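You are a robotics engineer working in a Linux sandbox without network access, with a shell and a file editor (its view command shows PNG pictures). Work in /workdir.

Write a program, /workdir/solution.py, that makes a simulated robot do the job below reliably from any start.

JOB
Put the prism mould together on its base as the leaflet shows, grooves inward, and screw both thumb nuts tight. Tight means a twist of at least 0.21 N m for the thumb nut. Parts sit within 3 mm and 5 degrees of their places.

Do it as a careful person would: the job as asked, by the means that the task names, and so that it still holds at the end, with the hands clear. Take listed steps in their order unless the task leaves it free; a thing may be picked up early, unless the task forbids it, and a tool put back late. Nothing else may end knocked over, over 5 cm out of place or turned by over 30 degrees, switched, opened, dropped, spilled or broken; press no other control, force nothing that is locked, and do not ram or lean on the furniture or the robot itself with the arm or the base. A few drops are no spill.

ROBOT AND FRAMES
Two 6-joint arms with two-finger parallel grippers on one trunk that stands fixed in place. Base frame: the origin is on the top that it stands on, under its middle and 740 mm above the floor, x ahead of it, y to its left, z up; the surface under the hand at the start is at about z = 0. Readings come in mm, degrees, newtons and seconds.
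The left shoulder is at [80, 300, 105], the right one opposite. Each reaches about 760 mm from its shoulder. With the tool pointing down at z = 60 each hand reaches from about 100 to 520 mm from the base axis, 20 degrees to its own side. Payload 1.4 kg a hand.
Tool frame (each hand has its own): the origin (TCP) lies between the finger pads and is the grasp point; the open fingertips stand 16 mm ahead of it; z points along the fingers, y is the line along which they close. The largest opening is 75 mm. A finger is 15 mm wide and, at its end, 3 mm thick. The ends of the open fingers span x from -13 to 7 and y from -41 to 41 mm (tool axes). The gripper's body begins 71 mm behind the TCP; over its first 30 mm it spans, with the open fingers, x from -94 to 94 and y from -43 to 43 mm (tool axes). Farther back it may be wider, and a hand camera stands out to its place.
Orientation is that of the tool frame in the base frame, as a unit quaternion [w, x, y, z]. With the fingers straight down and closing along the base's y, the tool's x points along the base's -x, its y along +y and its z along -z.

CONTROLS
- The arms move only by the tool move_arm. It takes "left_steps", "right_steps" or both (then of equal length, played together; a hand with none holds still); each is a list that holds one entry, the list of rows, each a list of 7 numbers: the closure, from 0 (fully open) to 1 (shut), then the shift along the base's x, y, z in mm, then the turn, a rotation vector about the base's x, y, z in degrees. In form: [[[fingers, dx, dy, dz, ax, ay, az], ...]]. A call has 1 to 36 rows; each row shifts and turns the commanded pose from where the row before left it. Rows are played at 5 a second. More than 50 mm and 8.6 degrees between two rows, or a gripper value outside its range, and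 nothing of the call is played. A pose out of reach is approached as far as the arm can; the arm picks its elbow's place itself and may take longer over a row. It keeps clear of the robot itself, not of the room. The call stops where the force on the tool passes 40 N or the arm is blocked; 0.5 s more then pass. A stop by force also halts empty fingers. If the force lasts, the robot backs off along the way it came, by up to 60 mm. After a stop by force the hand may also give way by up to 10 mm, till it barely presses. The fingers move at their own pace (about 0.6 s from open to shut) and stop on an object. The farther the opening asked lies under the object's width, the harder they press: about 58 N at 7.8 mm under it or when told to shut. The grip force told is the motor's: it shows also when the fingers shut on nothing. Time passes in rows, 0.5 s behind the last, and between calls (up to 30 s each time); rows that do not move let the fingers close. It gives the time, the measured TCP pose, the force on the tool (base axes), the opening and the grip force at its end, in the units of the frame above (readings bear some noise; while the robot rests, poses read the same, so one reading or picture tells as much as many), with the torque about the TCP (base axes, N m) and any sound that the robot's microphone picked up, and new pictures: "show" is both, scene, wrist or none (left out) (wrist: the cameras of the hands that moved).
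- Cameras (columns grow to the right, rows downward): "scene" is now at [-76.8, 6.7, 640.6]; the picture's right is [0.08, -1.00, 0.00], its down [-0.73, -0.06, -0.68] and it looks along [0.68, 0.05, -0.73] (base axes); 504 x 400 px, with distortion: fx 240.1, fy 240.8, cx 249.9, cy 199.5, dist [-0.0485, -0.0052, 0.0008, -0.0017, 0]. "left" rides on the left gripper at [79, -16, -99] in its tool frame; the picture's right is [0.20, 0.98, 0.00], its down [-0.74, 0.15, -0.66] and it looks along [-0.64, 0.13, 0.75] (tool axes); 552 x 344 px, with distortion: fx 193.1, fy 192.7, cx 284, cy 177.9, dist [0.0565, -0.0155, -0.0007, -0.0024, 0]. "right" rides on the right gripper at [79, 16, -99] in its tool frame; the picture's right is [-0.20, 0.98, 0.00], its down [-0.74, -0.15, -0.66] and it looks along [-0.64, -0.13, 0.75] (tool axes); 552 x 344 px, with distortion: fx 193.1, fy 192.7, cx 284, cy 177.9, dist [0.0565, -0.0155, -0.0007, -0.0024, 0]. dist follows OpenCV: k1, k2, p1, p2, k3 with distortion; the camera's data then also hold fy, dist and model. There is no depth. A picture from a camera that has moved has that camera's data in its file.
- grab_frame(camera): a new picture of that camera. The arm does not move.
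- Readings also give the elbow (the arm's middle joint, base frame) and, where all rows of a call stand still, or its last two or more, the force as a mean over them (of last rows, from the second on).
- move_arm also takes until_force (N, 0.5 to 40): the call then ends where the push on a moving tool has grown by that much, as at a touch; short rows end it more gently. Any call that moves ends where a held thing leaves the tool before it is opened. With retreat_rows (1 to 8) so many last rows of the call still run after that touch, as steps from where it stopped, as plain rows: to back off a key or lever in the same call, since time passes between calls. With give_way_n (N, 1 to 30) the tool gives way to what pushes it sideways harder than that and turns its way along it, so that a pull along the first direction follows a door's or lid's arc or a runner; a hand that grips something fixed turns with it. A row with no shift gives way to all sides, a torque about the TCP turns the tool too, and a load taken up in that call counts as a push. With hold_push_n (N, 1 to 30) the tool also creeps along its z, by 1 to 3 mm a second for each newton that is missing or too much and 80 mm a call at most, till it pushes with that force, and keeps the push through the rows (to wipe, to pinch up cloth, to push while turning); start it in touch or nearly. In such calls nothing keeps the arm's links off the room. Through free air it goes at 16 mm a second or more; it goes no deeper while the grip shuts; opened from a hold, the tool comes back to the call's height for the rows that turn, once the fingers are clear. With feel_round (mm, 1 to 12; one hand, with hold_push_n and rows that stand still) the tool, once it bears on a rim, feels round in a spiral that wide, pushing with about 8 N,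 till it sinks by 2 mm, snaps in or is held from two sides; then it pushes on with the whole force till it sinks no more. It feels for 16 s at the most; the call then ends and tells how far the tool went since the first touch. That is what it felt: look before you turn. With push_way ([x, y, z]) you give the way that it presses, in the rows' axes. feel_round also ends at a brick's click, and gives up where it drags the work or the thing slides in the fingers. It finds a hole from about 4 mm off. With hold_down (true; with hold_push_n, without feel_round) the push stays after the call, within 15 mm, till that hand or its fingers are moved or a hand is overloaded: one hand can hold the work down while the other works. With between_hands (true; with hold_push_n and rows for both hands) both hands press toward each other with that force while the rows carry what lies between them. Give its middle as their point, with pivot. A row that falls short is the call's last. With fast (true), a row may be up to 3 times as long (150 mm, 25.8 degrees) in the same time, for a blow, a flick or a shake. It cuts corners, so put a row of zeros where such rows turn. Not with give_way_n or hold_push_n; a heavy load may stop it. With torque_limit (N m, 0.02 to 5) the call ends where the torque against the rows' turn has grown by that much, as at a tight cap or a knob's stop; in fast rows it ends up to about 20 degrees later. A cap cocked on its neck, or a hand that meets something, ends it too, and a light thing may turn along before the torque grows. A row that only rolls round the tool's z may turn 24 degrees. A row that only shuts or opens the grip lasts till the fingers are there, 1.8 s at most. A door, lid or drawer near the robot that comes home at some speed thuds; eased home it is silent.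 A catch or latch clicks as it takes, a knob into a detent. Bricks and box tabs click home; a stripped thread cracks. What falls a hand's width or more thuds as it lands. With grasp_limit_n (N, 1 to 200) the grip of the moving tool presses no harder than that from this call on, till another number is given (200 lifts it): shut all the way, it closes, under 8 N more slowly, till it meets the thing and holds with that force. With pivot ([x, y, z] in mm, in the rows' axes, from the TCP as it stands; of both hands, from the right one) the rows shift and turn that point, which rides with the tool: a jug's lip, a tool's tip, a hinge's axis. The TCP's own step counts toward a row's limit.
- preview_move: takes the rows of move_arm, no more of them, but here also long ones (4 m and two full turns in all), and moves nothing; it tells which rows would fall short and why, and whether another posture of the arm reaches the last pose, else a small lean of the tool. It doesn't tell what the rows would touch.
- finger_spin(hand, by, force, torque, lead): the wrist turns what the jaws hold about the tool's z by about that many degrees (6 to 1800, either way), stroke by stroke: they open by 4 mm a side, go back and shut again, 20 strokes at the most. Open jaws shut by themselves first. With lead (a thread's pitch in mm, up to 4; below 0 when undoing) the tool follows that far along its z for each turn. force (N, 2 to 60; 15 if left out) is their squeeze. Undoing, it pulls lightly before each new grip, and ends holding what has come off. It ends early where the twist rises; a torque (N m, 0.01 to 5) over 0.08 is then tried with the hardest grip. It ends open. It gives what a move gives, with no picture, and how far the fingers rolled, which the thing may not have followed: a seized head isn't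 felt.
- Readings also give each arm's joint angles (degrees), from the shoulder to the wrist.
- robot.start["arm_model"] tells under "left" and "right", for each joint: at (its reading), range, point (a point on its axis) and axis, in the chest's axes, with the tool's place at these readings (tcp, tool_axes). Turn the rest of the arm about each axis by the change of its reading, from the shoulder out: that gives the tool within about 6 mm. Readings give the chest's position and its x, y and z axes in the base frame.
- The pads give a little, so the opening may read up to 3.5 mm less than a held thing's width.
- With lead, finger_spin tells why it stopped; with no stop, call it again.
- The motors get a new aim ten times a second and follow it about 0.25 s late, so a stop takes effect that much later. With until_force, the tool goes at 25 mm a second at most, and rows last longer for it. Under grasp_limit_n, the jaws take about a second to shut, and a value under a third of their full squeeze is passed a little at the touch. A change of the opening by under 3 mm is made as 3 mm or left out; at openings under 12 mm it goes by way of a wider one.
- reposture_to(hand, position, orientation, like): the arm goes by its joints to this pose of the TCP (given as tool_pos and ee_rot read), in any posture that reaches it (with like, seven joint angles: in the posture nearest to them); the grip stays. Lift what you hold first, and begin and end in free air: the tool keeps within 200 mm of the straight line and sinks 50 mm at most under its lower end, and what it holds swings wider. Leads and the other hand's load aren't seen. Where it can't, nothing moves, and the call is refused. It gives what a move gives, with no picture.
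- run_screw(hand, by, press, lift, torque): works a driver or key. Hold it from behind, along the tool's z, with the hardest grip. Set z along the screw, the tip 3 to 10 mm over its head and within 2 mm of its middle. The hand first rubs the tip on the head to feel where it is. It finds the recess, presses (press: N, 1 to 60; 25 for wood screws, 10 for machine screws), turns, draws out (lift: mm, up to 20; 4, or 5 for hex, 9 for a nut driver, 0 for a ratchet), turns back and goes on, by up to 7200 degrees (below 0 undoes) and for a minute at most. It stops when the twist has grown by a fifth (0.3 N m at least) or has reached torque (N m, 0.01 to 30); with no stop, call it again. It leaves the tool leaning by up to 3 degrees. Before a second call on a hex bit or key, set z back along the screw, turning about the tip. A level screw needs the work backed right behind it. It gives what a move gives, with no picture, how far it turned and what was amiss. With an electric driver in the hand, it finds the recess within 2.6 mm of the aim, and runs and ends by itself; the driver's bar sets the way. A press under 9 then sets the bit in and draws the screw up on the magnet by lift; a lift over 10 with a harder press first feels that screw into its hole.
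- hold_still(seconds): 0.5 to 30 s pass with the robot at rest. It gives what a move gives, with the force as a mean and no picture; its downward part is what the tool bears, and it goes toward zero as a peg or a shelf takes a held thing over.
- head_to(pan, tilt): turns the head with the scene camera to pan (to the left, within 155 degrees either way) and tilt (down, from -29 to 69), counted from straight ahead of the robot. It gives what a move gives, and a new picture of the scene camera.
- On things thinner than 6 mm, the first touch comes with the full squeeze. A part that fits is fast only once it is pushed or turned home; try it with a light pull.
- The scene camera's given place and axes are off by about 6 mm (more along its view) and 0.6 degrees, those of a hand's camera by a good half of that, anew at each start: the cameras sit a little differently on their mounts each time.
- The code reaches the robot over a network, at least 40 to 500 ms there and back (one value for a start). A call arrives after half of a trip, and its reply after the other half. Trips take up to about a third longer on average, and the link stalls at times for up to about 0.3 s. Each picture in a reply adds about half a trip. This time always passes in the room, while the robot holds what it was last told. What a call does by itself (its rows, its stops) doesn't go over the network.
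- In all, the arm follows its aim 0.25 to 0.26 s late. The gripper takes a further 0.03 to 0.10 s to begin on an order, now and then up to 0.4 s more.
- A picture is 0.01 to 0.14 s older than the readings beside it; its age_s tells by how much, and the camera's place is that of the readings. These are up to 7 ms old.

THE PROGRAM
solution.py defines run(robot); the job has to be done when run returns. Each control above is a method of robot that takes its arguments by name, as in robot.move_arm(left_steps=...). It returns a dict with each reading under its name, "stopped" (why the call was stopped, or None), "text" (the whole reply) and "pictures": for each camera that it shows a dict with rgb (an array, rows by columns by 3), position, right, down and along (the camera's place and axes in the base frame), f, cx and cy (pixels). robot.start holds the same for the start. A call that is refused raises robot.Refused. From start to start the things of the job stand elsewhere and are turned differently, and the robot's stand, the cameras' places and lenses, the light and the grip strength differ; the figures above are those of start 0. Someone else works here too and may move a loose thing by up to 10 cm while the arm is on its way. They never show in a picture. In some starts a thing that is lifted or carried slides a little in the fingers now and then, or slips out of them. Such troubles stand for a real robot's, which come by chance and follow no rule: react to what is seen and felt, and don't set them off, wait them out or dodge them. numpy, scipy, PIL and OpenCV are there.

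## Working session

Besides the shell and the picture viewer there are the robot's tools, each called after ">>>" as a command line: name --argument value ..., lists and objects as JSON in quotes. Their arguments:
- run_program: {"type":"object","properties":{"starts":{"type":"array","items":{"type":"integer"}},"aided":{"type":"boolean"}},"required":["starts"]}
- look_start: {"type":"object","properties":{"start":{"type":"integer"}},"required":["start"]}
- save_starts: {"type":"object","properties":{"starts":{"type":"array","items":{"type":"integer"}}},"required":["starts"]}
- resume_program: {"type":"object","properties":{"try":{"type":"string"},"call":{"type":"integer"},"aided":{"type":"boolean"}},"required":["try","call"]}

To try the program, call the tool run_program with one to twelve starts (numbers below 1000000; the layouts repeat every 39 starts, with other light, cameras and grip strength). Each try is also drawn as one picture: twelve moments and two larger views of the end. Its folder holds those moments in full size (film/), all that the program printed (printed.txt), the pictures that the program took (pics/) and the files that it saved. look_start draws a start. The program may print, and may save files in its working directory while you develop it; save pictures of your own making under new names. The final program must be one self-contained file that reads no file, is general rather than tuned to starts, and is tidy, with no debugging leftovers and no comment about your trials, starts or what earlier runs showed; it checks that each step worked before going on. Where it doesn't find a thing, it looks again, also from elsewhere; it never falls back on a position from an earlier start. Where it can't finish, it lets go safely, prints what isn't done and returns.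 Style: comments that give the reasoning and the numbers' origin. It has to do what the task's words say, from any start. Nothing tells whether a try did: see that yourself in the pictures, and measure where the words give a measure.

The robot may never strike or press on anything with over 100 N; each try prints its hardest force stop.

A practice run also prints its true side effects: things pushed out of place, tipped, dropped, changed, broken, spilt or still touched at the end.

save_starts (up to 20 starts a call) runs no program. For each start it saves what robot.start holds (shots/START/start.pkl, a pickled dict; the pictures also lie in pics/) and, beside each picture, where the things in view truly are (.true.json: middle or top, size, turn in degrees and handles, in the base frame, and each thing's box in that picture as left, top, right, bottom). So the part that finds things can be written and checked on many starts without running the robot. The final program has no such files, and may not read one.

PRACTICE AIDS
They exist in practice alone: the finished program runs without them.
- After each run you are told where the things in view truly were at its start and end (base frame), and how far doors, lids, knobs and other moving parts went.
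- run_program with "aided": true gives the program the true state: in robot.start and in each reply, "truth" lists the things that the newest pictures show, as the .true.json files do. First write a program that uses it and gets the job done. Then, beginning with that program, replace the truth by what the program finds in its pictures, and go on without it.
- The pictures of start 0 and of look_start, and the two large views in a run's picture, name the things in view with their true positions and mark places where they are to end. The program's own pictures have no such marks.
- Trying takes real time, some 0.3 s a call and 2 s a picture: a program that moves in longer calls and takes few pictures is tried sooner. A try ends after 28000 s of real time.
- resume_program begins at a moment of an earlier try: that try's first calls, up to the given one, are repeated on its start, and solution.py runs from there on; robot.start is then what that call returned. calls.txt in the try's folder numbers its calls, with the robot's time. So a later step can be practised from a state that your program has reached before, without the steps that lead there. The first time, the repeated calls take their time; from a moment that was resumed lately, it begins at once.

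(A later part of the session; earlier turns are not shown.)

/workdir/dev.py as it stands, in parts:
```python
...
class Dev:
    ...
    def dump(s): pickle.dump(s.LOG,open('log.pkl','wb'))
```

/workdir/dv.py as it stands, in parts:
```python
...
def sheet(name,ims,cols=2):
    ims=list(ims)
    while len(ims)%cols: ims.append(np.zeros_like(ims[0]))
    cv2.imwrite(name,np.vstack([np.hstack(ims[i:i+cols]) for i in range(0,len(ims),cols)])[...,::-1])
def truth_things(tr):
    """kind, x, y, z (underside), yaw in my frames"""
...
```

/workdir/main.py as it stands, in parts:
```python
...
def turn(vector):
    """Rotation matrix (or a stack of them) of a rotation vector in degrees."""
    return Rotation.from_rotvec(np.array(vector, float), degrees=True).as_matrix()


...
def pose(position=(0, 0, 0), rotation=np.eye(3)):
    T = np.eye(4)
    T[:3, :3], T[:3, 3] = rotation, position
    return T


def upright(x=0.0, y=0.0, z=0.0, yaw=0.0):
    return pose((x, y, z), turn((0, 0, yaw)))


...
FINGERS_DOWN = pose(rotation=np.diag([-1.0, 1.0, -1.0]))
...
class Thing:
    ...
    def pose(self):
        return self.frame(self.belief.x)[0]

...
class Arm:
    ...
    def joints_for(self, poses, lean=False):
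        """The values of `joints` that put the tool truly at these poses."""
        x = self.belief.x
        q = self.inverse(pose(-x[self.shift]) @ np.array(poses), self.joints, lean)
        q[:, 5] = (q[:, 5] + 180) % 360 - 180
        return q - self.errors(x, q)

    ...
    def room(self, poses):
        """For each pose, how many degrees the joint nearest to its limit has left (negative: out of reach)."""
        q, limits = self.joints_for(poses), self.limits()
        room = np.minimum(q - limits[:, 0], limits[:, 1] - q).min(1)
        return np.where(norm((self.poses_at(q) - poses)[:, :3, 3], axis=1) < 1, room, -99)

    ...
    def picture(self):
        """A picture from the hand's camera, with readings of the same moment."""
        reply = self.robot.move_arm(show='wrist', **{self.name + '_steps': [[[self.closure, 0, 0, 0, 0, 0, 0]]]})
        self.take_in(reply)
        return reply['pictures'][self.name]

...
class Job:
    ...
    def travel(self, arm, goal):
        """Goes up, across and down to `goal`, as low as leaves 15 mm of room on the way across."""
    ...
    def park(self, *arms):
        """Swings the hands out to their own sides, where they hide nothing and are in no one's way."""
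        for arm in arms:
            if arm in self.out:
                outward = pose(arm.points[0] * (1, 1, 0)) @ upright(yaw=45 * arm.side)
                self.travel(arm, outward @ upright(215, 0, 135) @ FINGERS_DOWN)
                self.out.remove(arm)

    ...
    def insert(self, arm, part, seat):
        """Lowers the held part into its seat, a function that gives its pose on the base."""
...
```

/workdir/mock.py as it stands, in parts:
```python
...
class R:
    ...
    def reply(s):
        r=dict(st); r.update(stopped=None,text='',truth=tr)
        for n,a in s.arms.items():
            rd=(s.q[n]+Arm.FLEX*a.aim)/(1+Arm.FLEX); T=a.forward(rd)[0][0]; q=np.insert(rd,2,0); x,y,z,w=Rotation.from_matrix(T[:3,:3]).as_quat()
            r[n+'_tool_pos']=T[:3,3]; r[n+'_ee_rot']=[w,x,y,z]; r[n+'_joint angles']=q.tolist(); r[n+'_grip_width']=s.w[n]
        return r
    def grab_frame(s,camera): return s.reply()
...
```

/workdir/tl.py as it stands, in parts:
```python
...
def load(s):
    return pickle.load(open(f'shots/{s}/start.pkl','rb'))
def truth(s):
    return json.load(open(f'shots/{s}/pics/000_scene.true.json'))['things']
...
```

```bash
cd /workdir && cat devrun.py dv.py tl.py mock.py build.sh solution.py
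```

```text
"""dev wrapper: logging, truth"""
import main, pickle, time, traceback, re, os, copy, sys
from main import *
from dv import *
class Rec:
    def __init__(s,r): s._r=r; s.start=r.start; s.Refused=r.Refused; s.n=0; s.truth=r.start.get('truth'); s.t=0; s.log=[]
    def __getattr__(s,k):
        f=getattr(s._r,k)
        def g(**kw):
            r=f(**kw); s.n+=1; s.t=r.get('t',s.t)
            if r.get('truth'): s.truth=r['truth']
            s.log.append((k,kw,{a:b for a,b in r.items() if a!='pictures'}))
            t=[l for l in r['text'].split('\n') if not re.match(r'(t:|left_|right_|chest|head|left joints|right joints|picture|truth|stops so far)',l)]
            if t and k!='grab_frame': print('   TEXT',s.n,k,str(t)[:400])
            return r
        return g
N=[0]; JOB=[None]
def snapshot(job):
    robot=job.robot; job.robot=None
    for a in job.arms: a.robot=None; rp=getattr(a,'reply',None); a.reply=rp and {k:v for k,v in rp.items() if k!='pictures'}
    try: return pickle.dumps(job)
    finally:
        job.robot=robot
        for a in job.arms: a.robot=robot
_correct=View.correct
def correct(self,groups,*a,**k):
    job=JOB[0]; wanted=[t for g in groups for t in g]
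    if job is None: return _correct(self,groups,*a,**k)
    n=N[0]; N[0]+=1; arm=self.camera.parent
    ids=[job.things.index(t) if t in job.things else -1 for t in wanted]
    pickle.dump(dict(job=snapshot(job),arm=arm and arm.name,ids=[[job.things.index(t) if t in job.things else -1 for t in g] for g in groups],jolts={job.things.index(t):j for t,j in dict((a and a[0]) or {}).items()},rgb=cv2.imencode('.png',self.rgb)[1],focal=self.focal,centre=self.centre,dist=self.dist,call=job.robot.n,truth=job.robot.truth),open('looks/%03d.pkl'%n,'wb'))
    pre=self.camera.pose; f=_correct(self,groups,*a,**k); d=step_between(pre,self.camera.pose); self.last=lastfit(self,wanted)
    cv2.imwrite('looks/%03d.jpg'%n,draw(self,2)[...,::-1],[1,90])
    print('    [%d c%d t%.0f %s] %s | %s'%(n,job.robot.n,job.robot.t,arm.name[0] if arm else 's',d.round(1),' '.join('%s%d:%.2f'%(t.kind[0].upper() if t.parent is arm else t.kind[0],t.marks,t.match) for t in wanted if t.marks>9)))
    return f
View.correct=correct
def truth_survey(self):
    rng=np.random.default_rng(0); seen=[]
    for arm in self.arms: self.park(arm)
    self.robot.grab_frame(camera='scene')
    for k,x,y,z,a in truth_things(self.robot.truth):
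        self.things.append(Thing(self.belief,k,upright(x+rng.normal()*2,y+rng.normal()*2,round(z),a+rng.normal()),(4,4,0.02,.01,.01,1.5 if k not in('nut','collar') else 0)))
_do=Job.do
def do(self,step):
    pickle.dump(dict(job=snapshot(self),call=self.robot.n),open('looks/step_%s_%s.pkl'%step,'wb')); print('CALL',self.robot.n,'t',self.robot.t)
    _do(self,step)
    tr=[t for t in truth_things(self.robot.truth or []) if t[0] in ('base',step[0])]
    print('   truth',tr)
Job.do=do
def go(robot,body=None,aided=True,resume=None):
    os.makedirs('looks',exist_ok=True); r=Rec(robot); t0=time.time()
    if aided: Job.survey=truth_survey
    try:
        if resume:
            d=pickle.load(open(resume,'rb')); job=pickle.loads(d['job']); job.robot=r; r.n=d['call']
            for t in job.things: t.shape=SHAPES[t.kind]
            for a in job.arms: a.robot=r
        else: job=Job(r)
        JOB[0]=job; (body or Job.assemble)(job)
    except Exception: traceback.print_exc(file=sys.stdout)
    pickle.dump(r.log,open('log.pkl','wb'))
    print('real s',time.time()-t0,'cpu',time.process_time())
import numpy as np, cv2, pickle, json
np.set_printoptions(precision=2,suppress=True,linewidth=220)
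def draw(view,k=2,last=None):
    wanted,m,trust=last or view.last
    im=view.rgb.copy(); 
    im=cv2.resize(im,None,fx=k,fy=k,interpolation=cv2.INTER_CUBIC)
    cs,_=cv2.findContours(cv2.resize(view.blocked,None,fx=k,fy=k,interpolation=cv2.INTER_NEAREST),cv2.RETR_LIST,1); cv2.drawContours(im,cs,-1,(255,0,255),1)
    for p,w in zip(m.pixel,trust): cv2.circle(im,tuple(int(a) for a in ((p+.5)*k-.5)*16),16 if k<5 else 24,(0,255,0) if w>.5 else (255,0,0),-1,cv2.LINE_AA,4)
    return im
def sheet(name,ims,cols=2):
    ims=list(ims)
    while len(ims)%cols: ims.append(np.zeros_like(ims[0]))
    cv2.imwrite(name,np.vstack([np.hstack(ims[i:i+cols]) for i in range(0,len(ims),cols)])[...,::-1])
def truth_things(tr):
    """kind, x, y, z (underside), yaw in my frames"""
    out=[]
    for t in tr:
        n=t['name']; x,y,z=t['centre']; a=t.get('yaw',0); z=t.get('foot_top_z',[0])[0]
        k={'prism mould base':'base','mould wall':'wall','grooved end plate':'plate','filling hopper':'hopper','spacer collar':'collar','thumb nut':'nut'}.get(n)
        if not k: continue
        if k in('base','hopper'): a=(a+180)%180-90
        if k=='plate': a=(a+90)%180-90-90
        out.append((k,x,y,z,a))
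    return out
def lastfit(view,wanted):
    m=view.marks(wanted,view.belief.x)
    if not len(m): return wanted,m,np.zeros(0)
    o,s=view.edges(m,2); merit=s**2/(s**2+25)*(s/(s.max(1,keepdims=True)+1e-6))**.7
    sc=(merit*np.exp(-.5*(o/.6)**2)).max(1)
    return wanted,m,sc/(sc+.1)
import pickle, json, numpy as np, cv2
def load(s):
    return pickle.load(open(f'shots/{s}/start.pkl','rb'))
def truth(s):
    return json.load(open(f'shots/{s}/pics/000_scene.true.json'))['things']
def save(name, rgb, k=1):
    if k!=1: rgb=cv2.resize(rgb,None,fx=k,fy=k,interpolation=cv2.INTER_CUBIC)
    cv2.imwrite(name, rgb[...,::-1])
"""dry run against a crude robot, to catch slips of the pen"""
import main,pickle,numpy as np,devrun,os,sys
from main import *
st=pickle.load(open('shots/0/start.pkl','rb'))
import json
tr=json.load(open('shots/0/pics/000_scene.true.json'))['things']
class R:
    Refused=RuntimeError
    def __init__(s):
        s.start=st; s.arms={n:Arm(s,n,Belief()) for n in('left','right')}; s.q={n:a.reading for n,a in s.arms.items()}; s.w={n:75 for n in s.q}
    def reply(s):
        r=dict(st); r.update(stopped=None,text='',truth=tr)
        for n,a in s.arms.items():
            rd=(s.q[n]+Arm.FLEX*a.aim)/(1+Arm.FLEX); T=a.forward(rd)[0][0]; q=np.insert(rd,2,0); x,y,z,w=Rotation.from_matrix(T[:3,:3]).as_quat()
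            r[n+'_tool_pos']=T[:3,3]; r[n+'_ee_rot']=[w,x,y,z]; r[n+'_joint angles']=q.tolist(); r[n+'_grip_width']=s.w[n]
        return r
    def grab_frame(s,camera): return s.reply()
    def move_arm(s,show=None,**k):
        for n,a in s.arms.items():
            for row in k.get(n+'_steps',[[]])[0]:
                a.aim=a.inverse(nudge(a.forward(a.aim)[0][0],np.array(row[1:]))[None],a.aim)[0]
                A=devrun.JOB[0].arms[n=='right']; mid=a.aim-A.middle(s.q[n])[0]+A.band[:,0]; f=np.array(Arm.FRICTION)
                s.q[n]=np.clip(s.q[n],mid-f,mid+f); s.w[n]=max(75*(1-row[0]),W[0])
        return s.reply()
W=[0]
_pick=Job.pick
def pick(self,part,plan): W[0]=HANDLING[part.kind].width; _pick(self,part,plan)
Job.pick=pick
View.correct=lambda s,g,j=(),**k:sum(g,[])
os.makedirs('/tmp/m',exist_ok=True); os.chdir('/tmp/m'); devrun.go(R())
cat /workdir/src/*.py > /workdir/main.py
import sys; sys.path.insert(0,'/workdir')
import devrun, exp
def run(robot): devrun.go(robot,exp.body,resume='/workdir/runs/015_start0/looks/step_c.pkl')
```

```bash
cd /workdir && python - <<'E'
from tl import *
from dv import *
s=load(3)
print(s.keys()); print({k:(v if k!='rgb' else v.shape) for k,v in s['pictures']['scene'].items()})
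for t in truth(3): print(t)
ims=[cv2.resize(load(i)['pictures']['scene']['rgb'],(756,600),interpolation=cv2.INTER_CUBIC) for i in (3,8,17,29)]
sheet('v/a.png',ims)
E
ls runs; ls runs/010_start0 runs/010_start0/pics | head -30
```

```text
dict_keys(['stopped', 'text', 't', 'left_tool_pos', 'left_ee_rot', 'left_force', 'left_torque', 'left_grip_width', 'left_grip_force', 'left_joint angles', 'left_elbow', 'right_tool_pos', 'right_ee_rot', 'right_force', 'right_torque', 'right_grip_width', 'right_grip_force', 'right_joint angles', 'right_elbow', 'chest position', 'chest axes', 'head pan, tilt', 'pictures', 'arm_model'])
{'position': array([-80.7,  13.5, 636.2]), 'right': array([ 0.17, -0.99,  0.  ]), 'down': array([-0.76, -0.13, -0.64]), 'along': array([ 0.63,  0.11, -0.77]), 'f': 257.9, 'cx': 249.9, 'cy': 199.5, 'fy': 258.6, 'dist': array([-0.05, -0.01,  0.  , -0.  ,  0.  ]), 'model': 'radial', 'age_s': 0.038, 'rgb': (400, 504, 3)}
{'name': 'prism mould base', 'centre': [282.0, 79.0, 51.0], 'size': [270.0, 215.0, 102.0], 'yaw': -92.0, 'tilt': 0, 'foot_top_z': [0.0, 102.0], 'box': [186, 205, 297, 290]}
{'name': 'mould wall', 'centre': [240.0, 376.0, 24.0], 'size': [167.0, 10.0, 40.0], 'yaw': -90.0, 'tilt': 0, 'foot_top_z': [4.0, 44.0], 'box': [135, 232, 169, 247]}
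{'name': 'mould wall', 'centre': [290.0, 384.0, 24.0], 'size': [167.0, 10.0, 40.0], 'yaw': -90.0, 'tilt': 0, 'foot_top_z': [4.0, 44.0], 'box': [133, 216, 172, 231]}
{'name': 'mould wall', 'centre': [340.0, 376.0, 24.0], 'size': [167.0, 10.0, 40.0], 'yaw': -90.0, 'tilt': 0, 'foot_top_z': [4.0, 44.0], 'box': [133, 201, 181, 218]}
{'name': 'mould wall', 'centre': [390.0, 384.0, 24.0], 'size': [167.0, 10.0, 40.0], 'yaw': -90.0, 'tilt': 0, 'foot_top_z': [4.0, 44.0], 'box': [133, 188, 183, 205]}
{'name': 'grooved end plate', 'centre': [190.0, 380.0, 24.0], 'size': [12.0, 190.0, 40.0], 'yaw': 0.0, 'tilt': 0, 'foot_top_z': [4.0, 44.0], 'box': [93, 242, 164, 263]}
{'name': 'grooved end plate', 'centre': [188.0, -230.0, 24.0], 'size': [12.0, 190.0, 40.0], 'yaw': 0.0, 'tilt': 0, 'foot_top_z': [4.0, 44.0], 'box': [322, 277, 406, 302]}
{'name': 'filling hopper', 'centre': [348.0, -230.0, 18.0], 'size': [264.0, 150.0, 28.0], 'yaw': -90.0, 'tilt': 0, 'foot_top_z': [4.0, 32.0], 'box': [309, 209, 402, 268]}
{'name': 'spacer collar', 'centre': [225.0, -143.0, 16.0], 'size': [22.0, 22.0, 24.0], 'yaw': 59.0, 'tilt': 0, 'foot_top_z': [4.0, 28.0], 'box': [321, 266, 332, 279]}
{'name': 'spacer collar', 'centre': [233.0, -195.0, 16.0], 'size': [22.0, 22.0, 24.0], 'yaw': -90.0, 'tilt': 0, 'foot_top_z': [4.0, 28.0], 'box': [341, 267, 352, 279]}
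{'name': 'thumb nut', 'centre': [233.0, -265.0, 12.0], 'size': [28.0, 28.0, 16.0], 'yaw': -90.0, 'tilt': 0, 'foot_top_z': [4.0, 20.0], 'box': [367, 271, 380, 283]}
{'name': 'thumb nut', 'centre': [233.0, -330.0, 12.0], 'size': [28.0, 28.0, 16.0], 'yaw': -90.0, 'tilt': 0, 'foot_top_z': [4.0, 20.0], 'box': [393, 274, 405, 287]}
{'name': 'hopper tray', 'centre': [295.0, -230.0, 6.0], 'size': [300.0, 280.0, 12.0], 'yaw': -90.0, 'tilt': 0, 'foot_top_z': [0.0, 12.0], 'box': [299, 207, 419, 314]}
{'name': 'wall tray', 'centre': [295.0, 380.0, 6.0], 'size': [240.0, 280.0, 12.0], 'yaw': -90.0, 'tilt': 0, 'foot_top_z': [0.0, 12.0], 'box': [85, 186, 198, 275]}
{'name': 'prism mould leaflet', 'centre': [551.0, 110.0, 133.0], 'size': [420.0, 193.0, 265.0], 'yaw': -91.0, 'tilt': 0, 'foot_top_z': [0.0, 265.0], 'box': [183, 91, 328, 205]}
{'name': 'platform scale tare button', 'centre': [790.0, -343.0, -5.0], 'handles': [[790.0, -341.0, -5.0]], 'moves': 'slides', 'axis': [0.0, -1.0, 0.0], 'now': -0.0, 'shut_open': [0.0, 2.0]}
002_start1
004_start0
005_start0
006_start0
007_start0
008_start0
009_start0
010_start0
011_start0
012_start0
013_start0
014_start0
015_start0
016_start0
runs/010_start0:
calls.txt
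film
film.png
log.pkl
looks
pics
printed.txt
solution.py

runs/010_start0/pics:
000_left.json
000_left.png
000_right.json
000_right.png
000_scene.json
000_scene.png
004_scene.json
004_scene.png
007_right.json
007_right.png
011_left.json
011_left.png
015_left.json
015_left.png
017_left.json
017_left.png
020_left.json
020_left.png
023_left.json
```

View /workdir/v/a.png

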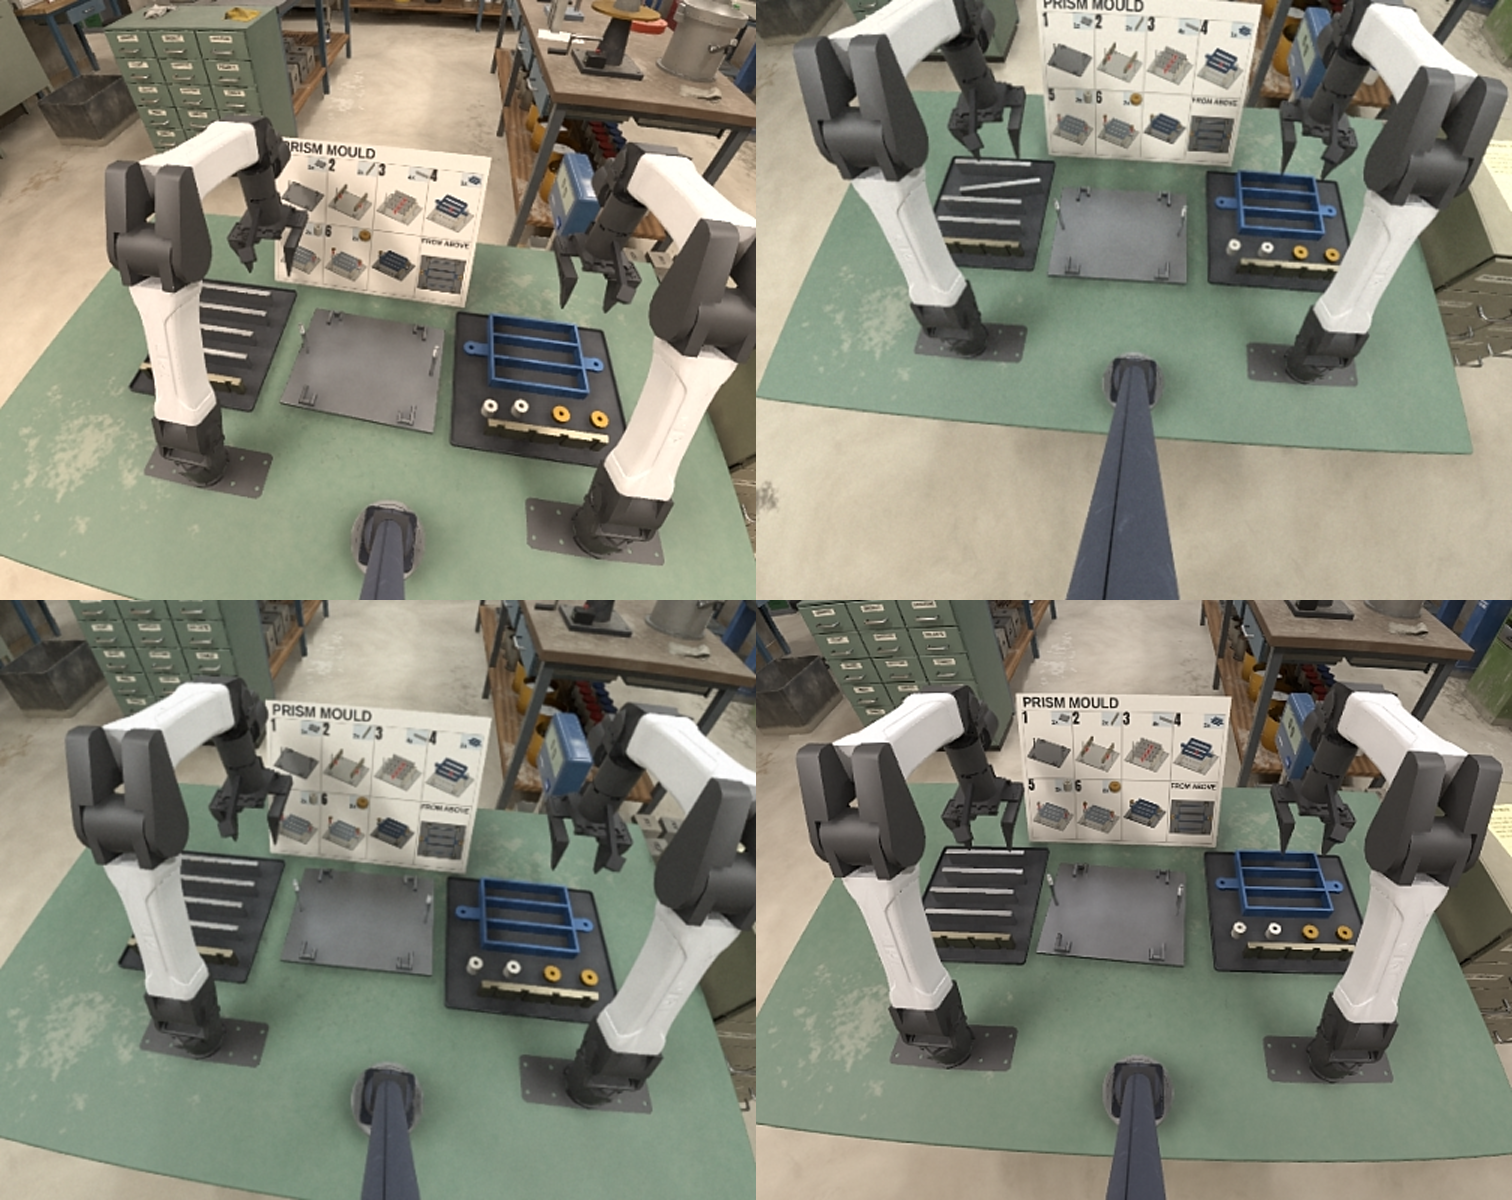

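```bash
cd /workdir && python - <<'E'
import cv2
im=cv2.imread('runs/010_start0/pics/004_scene.png'); cv2.imwrite('v/a.png',cv2.resize(im,None,fx=3,fy=3,interpolation=cv2.INTER_CUBIC))
from tl import *
import numpy as np
print([load(i)['head pan, tilt'] for i in range(39)])
print(np.array([load(i)['pictures']['scene']['position'] for i in range(0,39,3)]))
from dv import *
for i in range(39):
    print(i,' '.join('%s(%d,%d,%d)'%(k[0],x,y,a) for k,x,y,z,a in truth_things(truth(i))))
E
```

```text
[[4.6, 47.2], [2.8, 59.1], [3.6, 47.9], [9.7, 50.3], [1.9, 55.5], [-0.4, 62.4], [1.7, 55.6], [12.9, 64.2], [5.1, 67.0], [7.1, 58.3], [7.1, 57.9], [3.6, 53.1], [6.3, 61.1], [3.1, 58.4], [6.8, 55.1], [6.9, 53.5], [0.2, 45.4], [6.8, 54.5], [2.7, 53.5], [4.1, 60.7], [2.9, 45.9], [3.9, 55.6], [7.6, 53.4], [4.7, 57.3], [8.6, 53.8], [5.4, 61.8], [9.5, 59.2], [2.7, 58.2], [0.3, 55.1], [1.7, 55.1], [7.8, 50.6], [8.1, 57.2], [1.9, 55.9], [2.6, 55.2], [1.2, 57.5], [3.8, 57.2], [3.6, 53.9], [6.4, 58.1], [0.9, 57.1]]
[[-76.8   6.7 640.6]
 [-80.7  13.5 636.2]
 [-85.3   2.2 629. ]
 [-88.9   8.9 625.6]
 [-92.2   7.5 622.1]
 [-83.5   9.2 631.8]
 [-83.    3.6 631.7]
 [-85.4   5.  629.1]
 [-84.1  11.5 631.4]
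 [-88.3   3.4 625.8]
 [-80.6  10.8 635.7]
 [-84.8   3.4 629.6]
 [-83.5   4.8 631.3]]
0 b(336,44,-1) w(290,326,-90) w(340,334,-90) w(390,326,-90) w(440,334,-90) p(240,330,-90) p(238,-280,-90) h(398,-280,0) c(283,-180,-90) c(283,-245,-90) n(283,-315,-90) n(283,-380,-90)
1 b(311,82,-3) w(240,376,-90) w(290,384,-90) w(340,376,-90) w(393,361,-98) p(190,380,-90) p(188,-230,-90) h(348,-230,0) c(233,-130,-90) c(233,-195,-90) n(233,-265,-90) n(233,-330,-90)
2 b(307,91,1) w(240,376,-90) w(290,384,-90) w(340,376,-90) w(390,384,-90) p(190,380,-90) p(188,-230,-90) h(348,-230,0) c(233,-130,-90) c(233,-195,-90) n(233,-265,-90) n(233,-330,-90)
3 b(282,79,-2) w(240,376,-90) w(290,384,-90) w(340,376,-90) w(390,384,-90) p(190,380,-90) p(188,-230,-90) h(348,-230,0) c(225,-143,59) c(233,-195,-90) n(233,-265,-90) n(233,-330,-90)
4 b(315,49,-3) w(290,326,-90) w(340,334,-90) w(390,326,-90) w(440,334,-90) p(240,330,-90) p(238,-280,-90) h(398,-280,0) c(287,-206,167) c(283,-245,-90) n(283,-315,-90) n(283,-380,-90)
5 b(311,51,-2) w(290,326,-90) w(340,334,-90) w(390,326,-90) w(440,334,-90) p(240,330,-90) p(238,-280,-90) h(398,-280,0) c(283,-180,-90) c(283,-245,-90) n(283,-315,-90) n(283,-380,-90)
6 b(311,48,2) w(290,326,-90) w(340,334,-90) w(390,326,-90) w(440,334,-90) p(240,330,-90) p(238,-280,-90) h(398,-280,0) c(273,-197,28) c(283,-245,-90) n(283,-315,-90) n(283,-380,-90)
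7 b(282,86,0) w(240,376,-90) w(290,384,-90) w(340,376,-90) w(390,384,-90) p(190,380,-90) p(188,-230,-90) h(348,-230,0) c(242,-122,-67) c(233,-195,-90) n(233,-265,-90) n(233,-330,-90)
8 b(306,47,1) w(290,326,-90) w(340,334,-90) w(381,304,102) w(440,334,-90) p(240,330,-90) p(238,-280,-90) h(398,-280,0) c(283,-180,-90) c(283,-245,-90) n(283,-315,-90) n(283,-380,-90)
9 b(268,83,-5) w(240,376,-90) w(290,384,-90) w(340,376,-90) w(390,384,-90) p(190,380,-90) p(188,-230,-90) h(348,-230,0) c(227,-112,35) c(233,-195,-90) n(233,-265,-90) n(233,-330,-90)
10 b(277,86,-7) w(240,376,-90) w(290,384,-90) w(340,376,-90) w(390,384,-90) p(190,380,-90) p(188,-230,-90) h(348,-230,0) c(234,-116,134) c(233,-195,-90) n(233,-265,-90) n(233,-330,-90)
11 b(309,38,3) w(290,326,-90) w(340,334,-90) w(390,326,-90) w(440,334,-90) p(240,330,-90) p(238,-280,-90) h(398,-280,0) c(283,-180,-90) c(283,-245,-90) n(283,-315,-90) n(283,-380,-90)
12 b(279,81,1) w(240,376,-90) w(290,384,-90) w(340,376,-90) w(405,405,-95) p(190,380,-90) p(188,-230,-90) h(348,-230,0) c(233,-130,-90) c(233,-195,-90) n(233,-265,-90) n(233,-330,-90)
13 b(312,48,2) w(290,326,-90) w(340,334,-90) w(390,326,-90) w(435,314,-94) p(240,330,-90) p(238,-280,-90) h(398,-280,0) c(283,-180,-90) c(283,-245,-90) n(283,-315,-90) n(283,-380,-90)
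14 b(323,77,-3) w(290,376,-90) w(340,384,-90) w(390,376,-90) w(440,384,-90) p(240,380,-90) p(238,-230,-90) h(398,-230,0) c(283,-130,-90) c(283,-195,-90) n(283,-265,-90) n(283,-330,-90)
15 b(347,81,5) w(290,376,-90) w(340,384,-90) w(390,376,-90) w(440,384,-90) p(240,380,-90) p(238,-230,-90) h(398,-230,0) c(283,-130,-90) c(283,-195,-90) n(283,-265,-90) n(283,-330,-90)
16 b(311,37,-6) w(290,326,-90) w(340,334,-90) w(390,326,-90) w(440,334,-90) p(240,330,-90) p(238,-280,-90) h(398,-280,0) c(283,-180,-90) c(283,-245,-90) n(283,-315,-90) n(283,-380,-90)
17 b(315,79,1) w(240,376,-90) w(290,384,-90) w(340,376,-90) w(390,384,-90) p(190,380,-90) p(188,-230,-90) h(348,-230,0) c(233,-130,-90) c(233,-195,-90) n(233,-265,-90) n(233,-330,-90)
18 b(359,44,-4) w(290,326,-90) w(340,334,-90) w(390,326,-90) w(440,334,-90) p(240,330,-90) p(238,-280,-90) h(398,-280,0) c(283,-180,-90) c(283,-245,-90) n(283,-315,-90) n(283,-380,-90)
19 b(324,52,0) w(290,326,-90) w(340,334,-90) w(390,326,-90) w(448,301,-86) p(240,330,-90) p(238,-280,-90) h(398,-280,0) c(283,-180,-90) c(283,-245,-90) n(283,-380,-90)
20 b(363,43,-3) w(290,326,-90) w(340,334,-90) w(390,326,-90) w(440,334,-90) p(240,330,-90) p(238,-280,-90) h(398,-280,0) c(283,-180,-90) c(283,-245,-90) n(283,-315,-90) n(283,-380,-90)
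21 b(350,49,2) w(290,326,-90) w(340,334,-90) w(390,326,-90) w(440,334,-90) p(240,330,-90) p(238,-280,-90) h(398,-280,0) c(295,-179,95) c(283,-245,-90) n(283,-315,-90) n(283,-380,-90)
22 b(264,89,-7) w(240,376,-90) w(290,384,-90) w(340,376,-90) w(390,384,-90) p(190,380,-90) p(188,-230,-90) h(348,-230,0) c(233,-130,-90) c(233,-195,-90) n(233,-265,-90) n(233,-330,-90)
23 b(338,54,-1) w(290,326,-90) w(340,334,-90) w(390,326,-90) w(440,334,-90) p(240,330,-90) p(238,-280,-90) h(398,-280,0) c(289,-205,-69) c(283,-245,-90) n(283,-315,-90) n(283,-380,-90)
24 b(272,82,4) w(240,376,-90) w(290,384,-90) w(340,376,-90) w(390,384,-90) p(190,380,-90) p(188,-230,-90) h(348,-230,0) c(233,-159,-173) c(233,-195,-90) n(233,-265,-90) n(233,-330,-90)
25 b(288,78,2) w(240,376,-90) w(290,384,-90) w(340,376,-90) w(390,384,-90) p(190,380,-90) p(188,-230,-90) h(348,-230,0) c(233,-157,93) c(233,-195,-90) n(233,-265,-90) n(233,-330,-90)
26 b(271,80,-5) w(240,376,-90) w(290,384,-90) w(340,376,-90) w(389,413,-106) p(190,380,-90) p(188,-230,-90) h(348,-230,0) c(233,-130,-90) c(233,-195,-90) n(233,-265,-90) n(233,-330,-90)
27 b(344,29,-4) w(290,326,-90) w(340,334,-90) w(390,326,-90) w(440,334,-90) p(240,330,-90) p(238,-280,-90) h(398,-280,0) c(283,-180,-90) c(283,-245,-90) n(283,-315,-90) n(283,-380,-90)
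28 b(322,34,-4) w(290,326,-90) w(347,356,92) w(390,326,-90) w(440,334,-90) p(240,330,-90) p(238,-280,-90) h(398,-280,0) c(270,-195,-92) c(283,-245,-90) n(283,-315,-90) n(283,-380,-90)
29 b(327,52,-4) w(290,326,-90) w(340,334,-90) w(390,326,-90) w(440,334,-90) p(240,330,-90) p(238,-280,-90) h(398,-280,0) c(283,-180,-90) c(283,-245,-90) n(283,-315,-90) n(283,-380,-90)
30 b(277,91,-9) w(240,376,-90) w(290,384,-90) w(340,376,-90) w(390,384,-90) p(190,380,-90) p(188,-230,-90) h(348,-230,0) c(233,-149,66) c(233,-195,-90) n(233,-265,-90) n(233,-330,-90)
31 b(319,51,-3) w(290,326,-90) w(340,334,-90) w(390,326,-90) w(440,334,-90) p(240,330,-90) p(238,-280,-90) h(398,-280,0) c(283,-180,-90) c(283,-245,-90) n(283,-315,-90) n(283,-380,-90)
32 b(307,48,6) w(290,326,-90) w(340,334,-90) w(390,326,-90) w(440,334,-90) p(240,330,-90) p(238,-280,-90) h(398,-280,0) c(296,-194,146) c(283,-245,-90) n(283,-315,-90) n(283,-380,-90)
33 b(338,49,5) w(290,326,-90) w(340,334,-90) w(390,326,-90) w(440,334,-90) p(240,330,-90) p(238,-280,-90) h(398,-280,0) c(293,-176,-139) c(283,-245,-90) n(283,-315,-90) n(283,-380,-90)
34 b(325,49,1) w(290,326,-90) w(340,334,-90) w(390,326,-90) w(440,334,-90) p(240,330,-90) p(238,-280,-90) h(398,-280,0) c(288,-165,160) c(283,-245,-90) n(283,-315,-90) n(283,-380,-90)
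35 b(303,55,-1) w(290,326,-90) w(340,334,-90) w(390,326,-90) w(445,359,72) p(240,330,-90) p(238,-280,-90) h(398,-280,0) c(278,-205,30) c(283,-245,-90) n(283,-315,-90) n(283,-380,-90)
36 b(346,41,-3) w(290,326,-90) w(340,334,-90) w(390,326,-90) w(440,334,-90) p(240,330,-90) p(238,-280,-90) h(398,-280,0) c(283,-180,-90) c(283,-245,-90) n(283,-315,-90) n(283,-380,-90)
37 b(288,78,2) w(240,376,-90) w(290,384,-90) w(340,376,-90) w(404,362,-79) p(190,380,-90) p(188,-230,-90) h(348,-230,0) c(233,-130,-90) c(233,-195,-90) n(233,-265,-90) n(233,-330,-90)
38 b(331,41,-1) w(290,326,-90) w(340,334,-90) w(390,326,-90) w(432,360,91) p(240,330,-90) p(238,-280,-90) h(398,-280,0) c(283,-180,-90) c(283,-245,-90) n(283,-315,-90) n(283,-380,-90)
```

View /workdir/v/a.png

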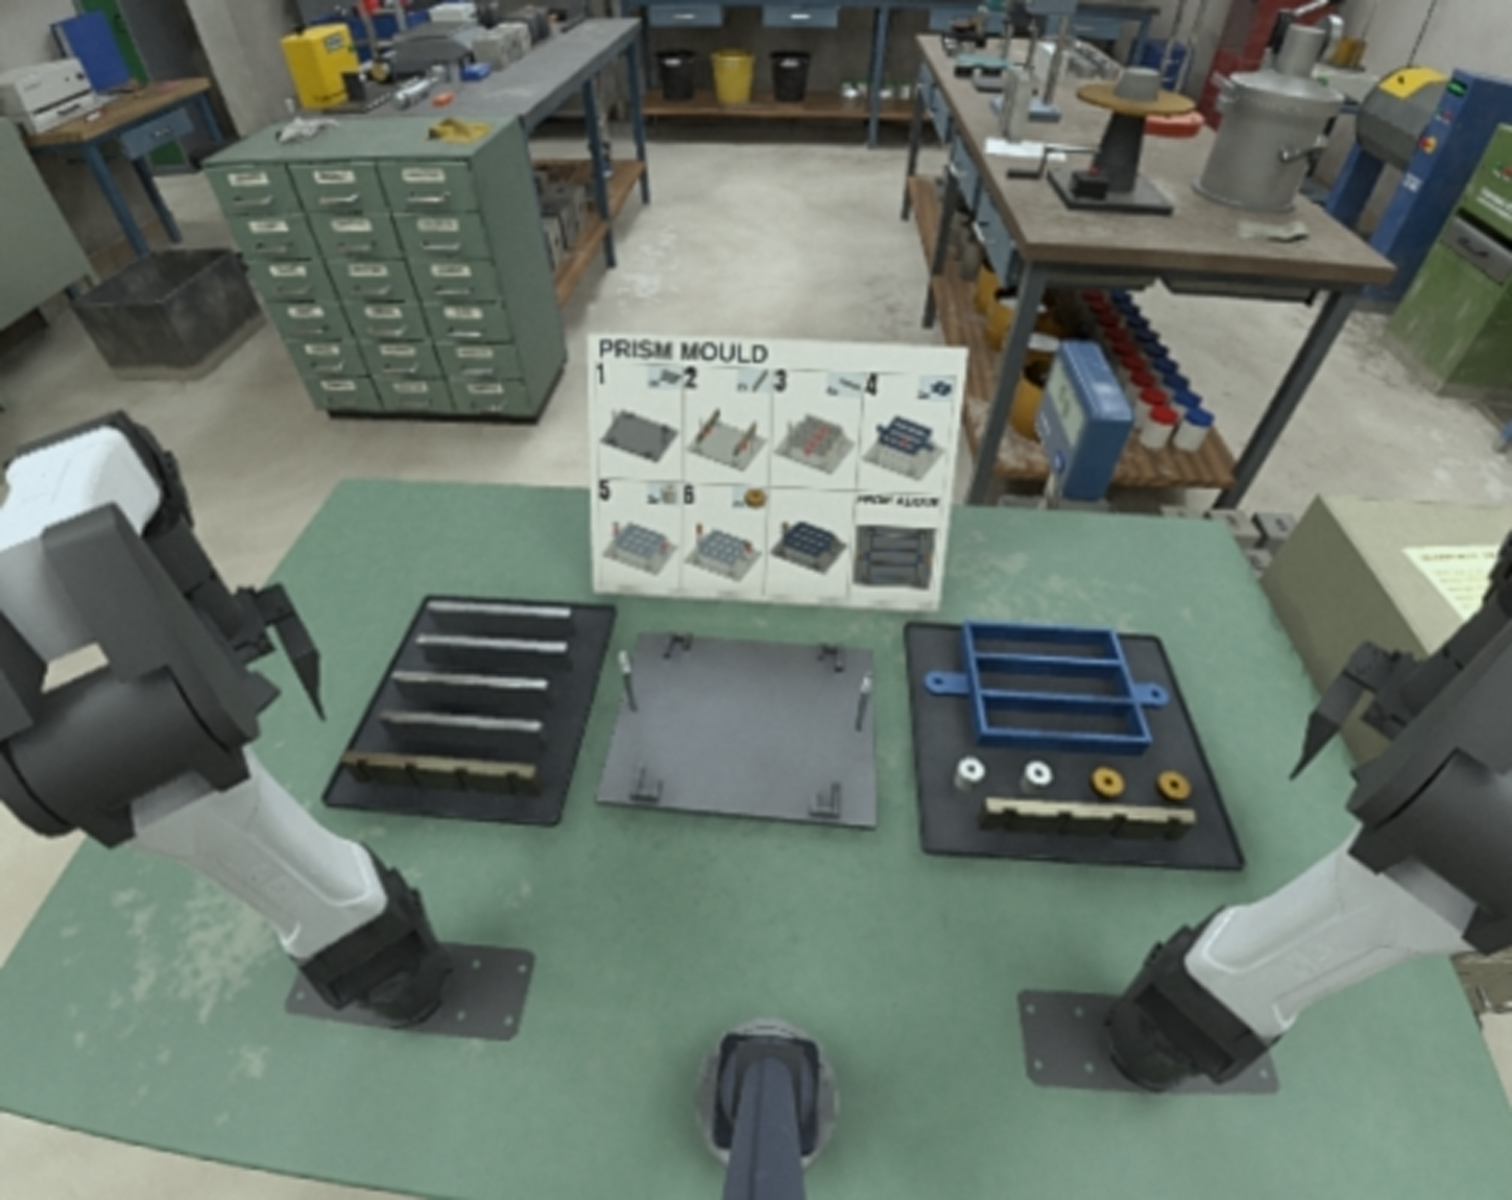

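```bash
cd /workdir && sh build.sh && cat > collect.py <<'E'
import pickle
from main import *
def go(robot):
    job=Job(robot); out=[]
    for arm in job.arms: job.park(arm)
    r=robot.grab_frame(camera='scene'); out.append(('scene',r['pictures']['scene'],r.get('truth')))
    r=robot.head_to(pan=0,tilt=55); out.append(('scene',r['pictures']['scene'],r.get('truth')))
    for arm in job.arms:
        job.travel(arm,upright(250,270*arm.side,190)@FINGERS_DOWN@pose(rotation=turn((0,30,0))))
        p=arm.picture(); out.append((arm.name,p,arm.reply.get('truth'),arm.camera.pose,arm.camera.local))
    pickle.dump(out,open('parked.pkl','wb'))
E
cat > solution.py <<'E'
import sys; sys.path.insert(0,'/workdir')
import collect
def run(robot): collect.go(robot)
E
python - <<'E'
from main import *
from tl import *
np.set_printoptions(precision=1,suppress=True)
class R: start=load(0)
j=Job(R())
for lean in (0,15,30):
  T=upright(250,270,190)@FINGERS_DOWN@pose(rotation=turn((0,lean,0))); print(j.left.room(T[None]), j.left.joints_for([T]),(T@j.left.camera.local)[:3,2:].T)
print(np.array([load(i)['left_tool_pos'] for i in range(0,39,3)]).T)
E
```

```text
[-6.5] [[ 7.3 -6.1 95.5 90.7 90.   7.3]] [[  0.6   0.1  -0.8]
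 [167.6 251.2 292.7]]
[-16.8] [[  6.2   6.1  87.8 101.   88.4   6. ]] [[  0.4   0.1  -0.9]
 [197.  251.2 310.5]]
[-26.3] [[  5.5  17.2  82.2 110.5  87.3   4.8]] [[  0.2   0.1  -1. ]
 [230.  251.2 320.2]]
[[396.8 398.7 398.5 397.7 399.  397.9 398.6 398.  398.  397.  398.4 397.2
  397.1]
 [293.  292.4 294.3 292.8 293.  293.8 293.1 292.9 292.6 293.7 293.9 293.3
  293.8]
 [109.2 112.1 113.4 112.9 113.1 113.8 113.4 113.2 114.6 113.2 112.6 113.1
  113.2]]
```

```bash
cd /workdir && sed -i 's/upright(250,270\*arm.side,190)@FINGERS_DOWN@pose(rotation=turn((0,30,0)))/upright(230,280*arm.side,150)@FINGERS_DOWN/' collect.py
```

```text
(no output)
```

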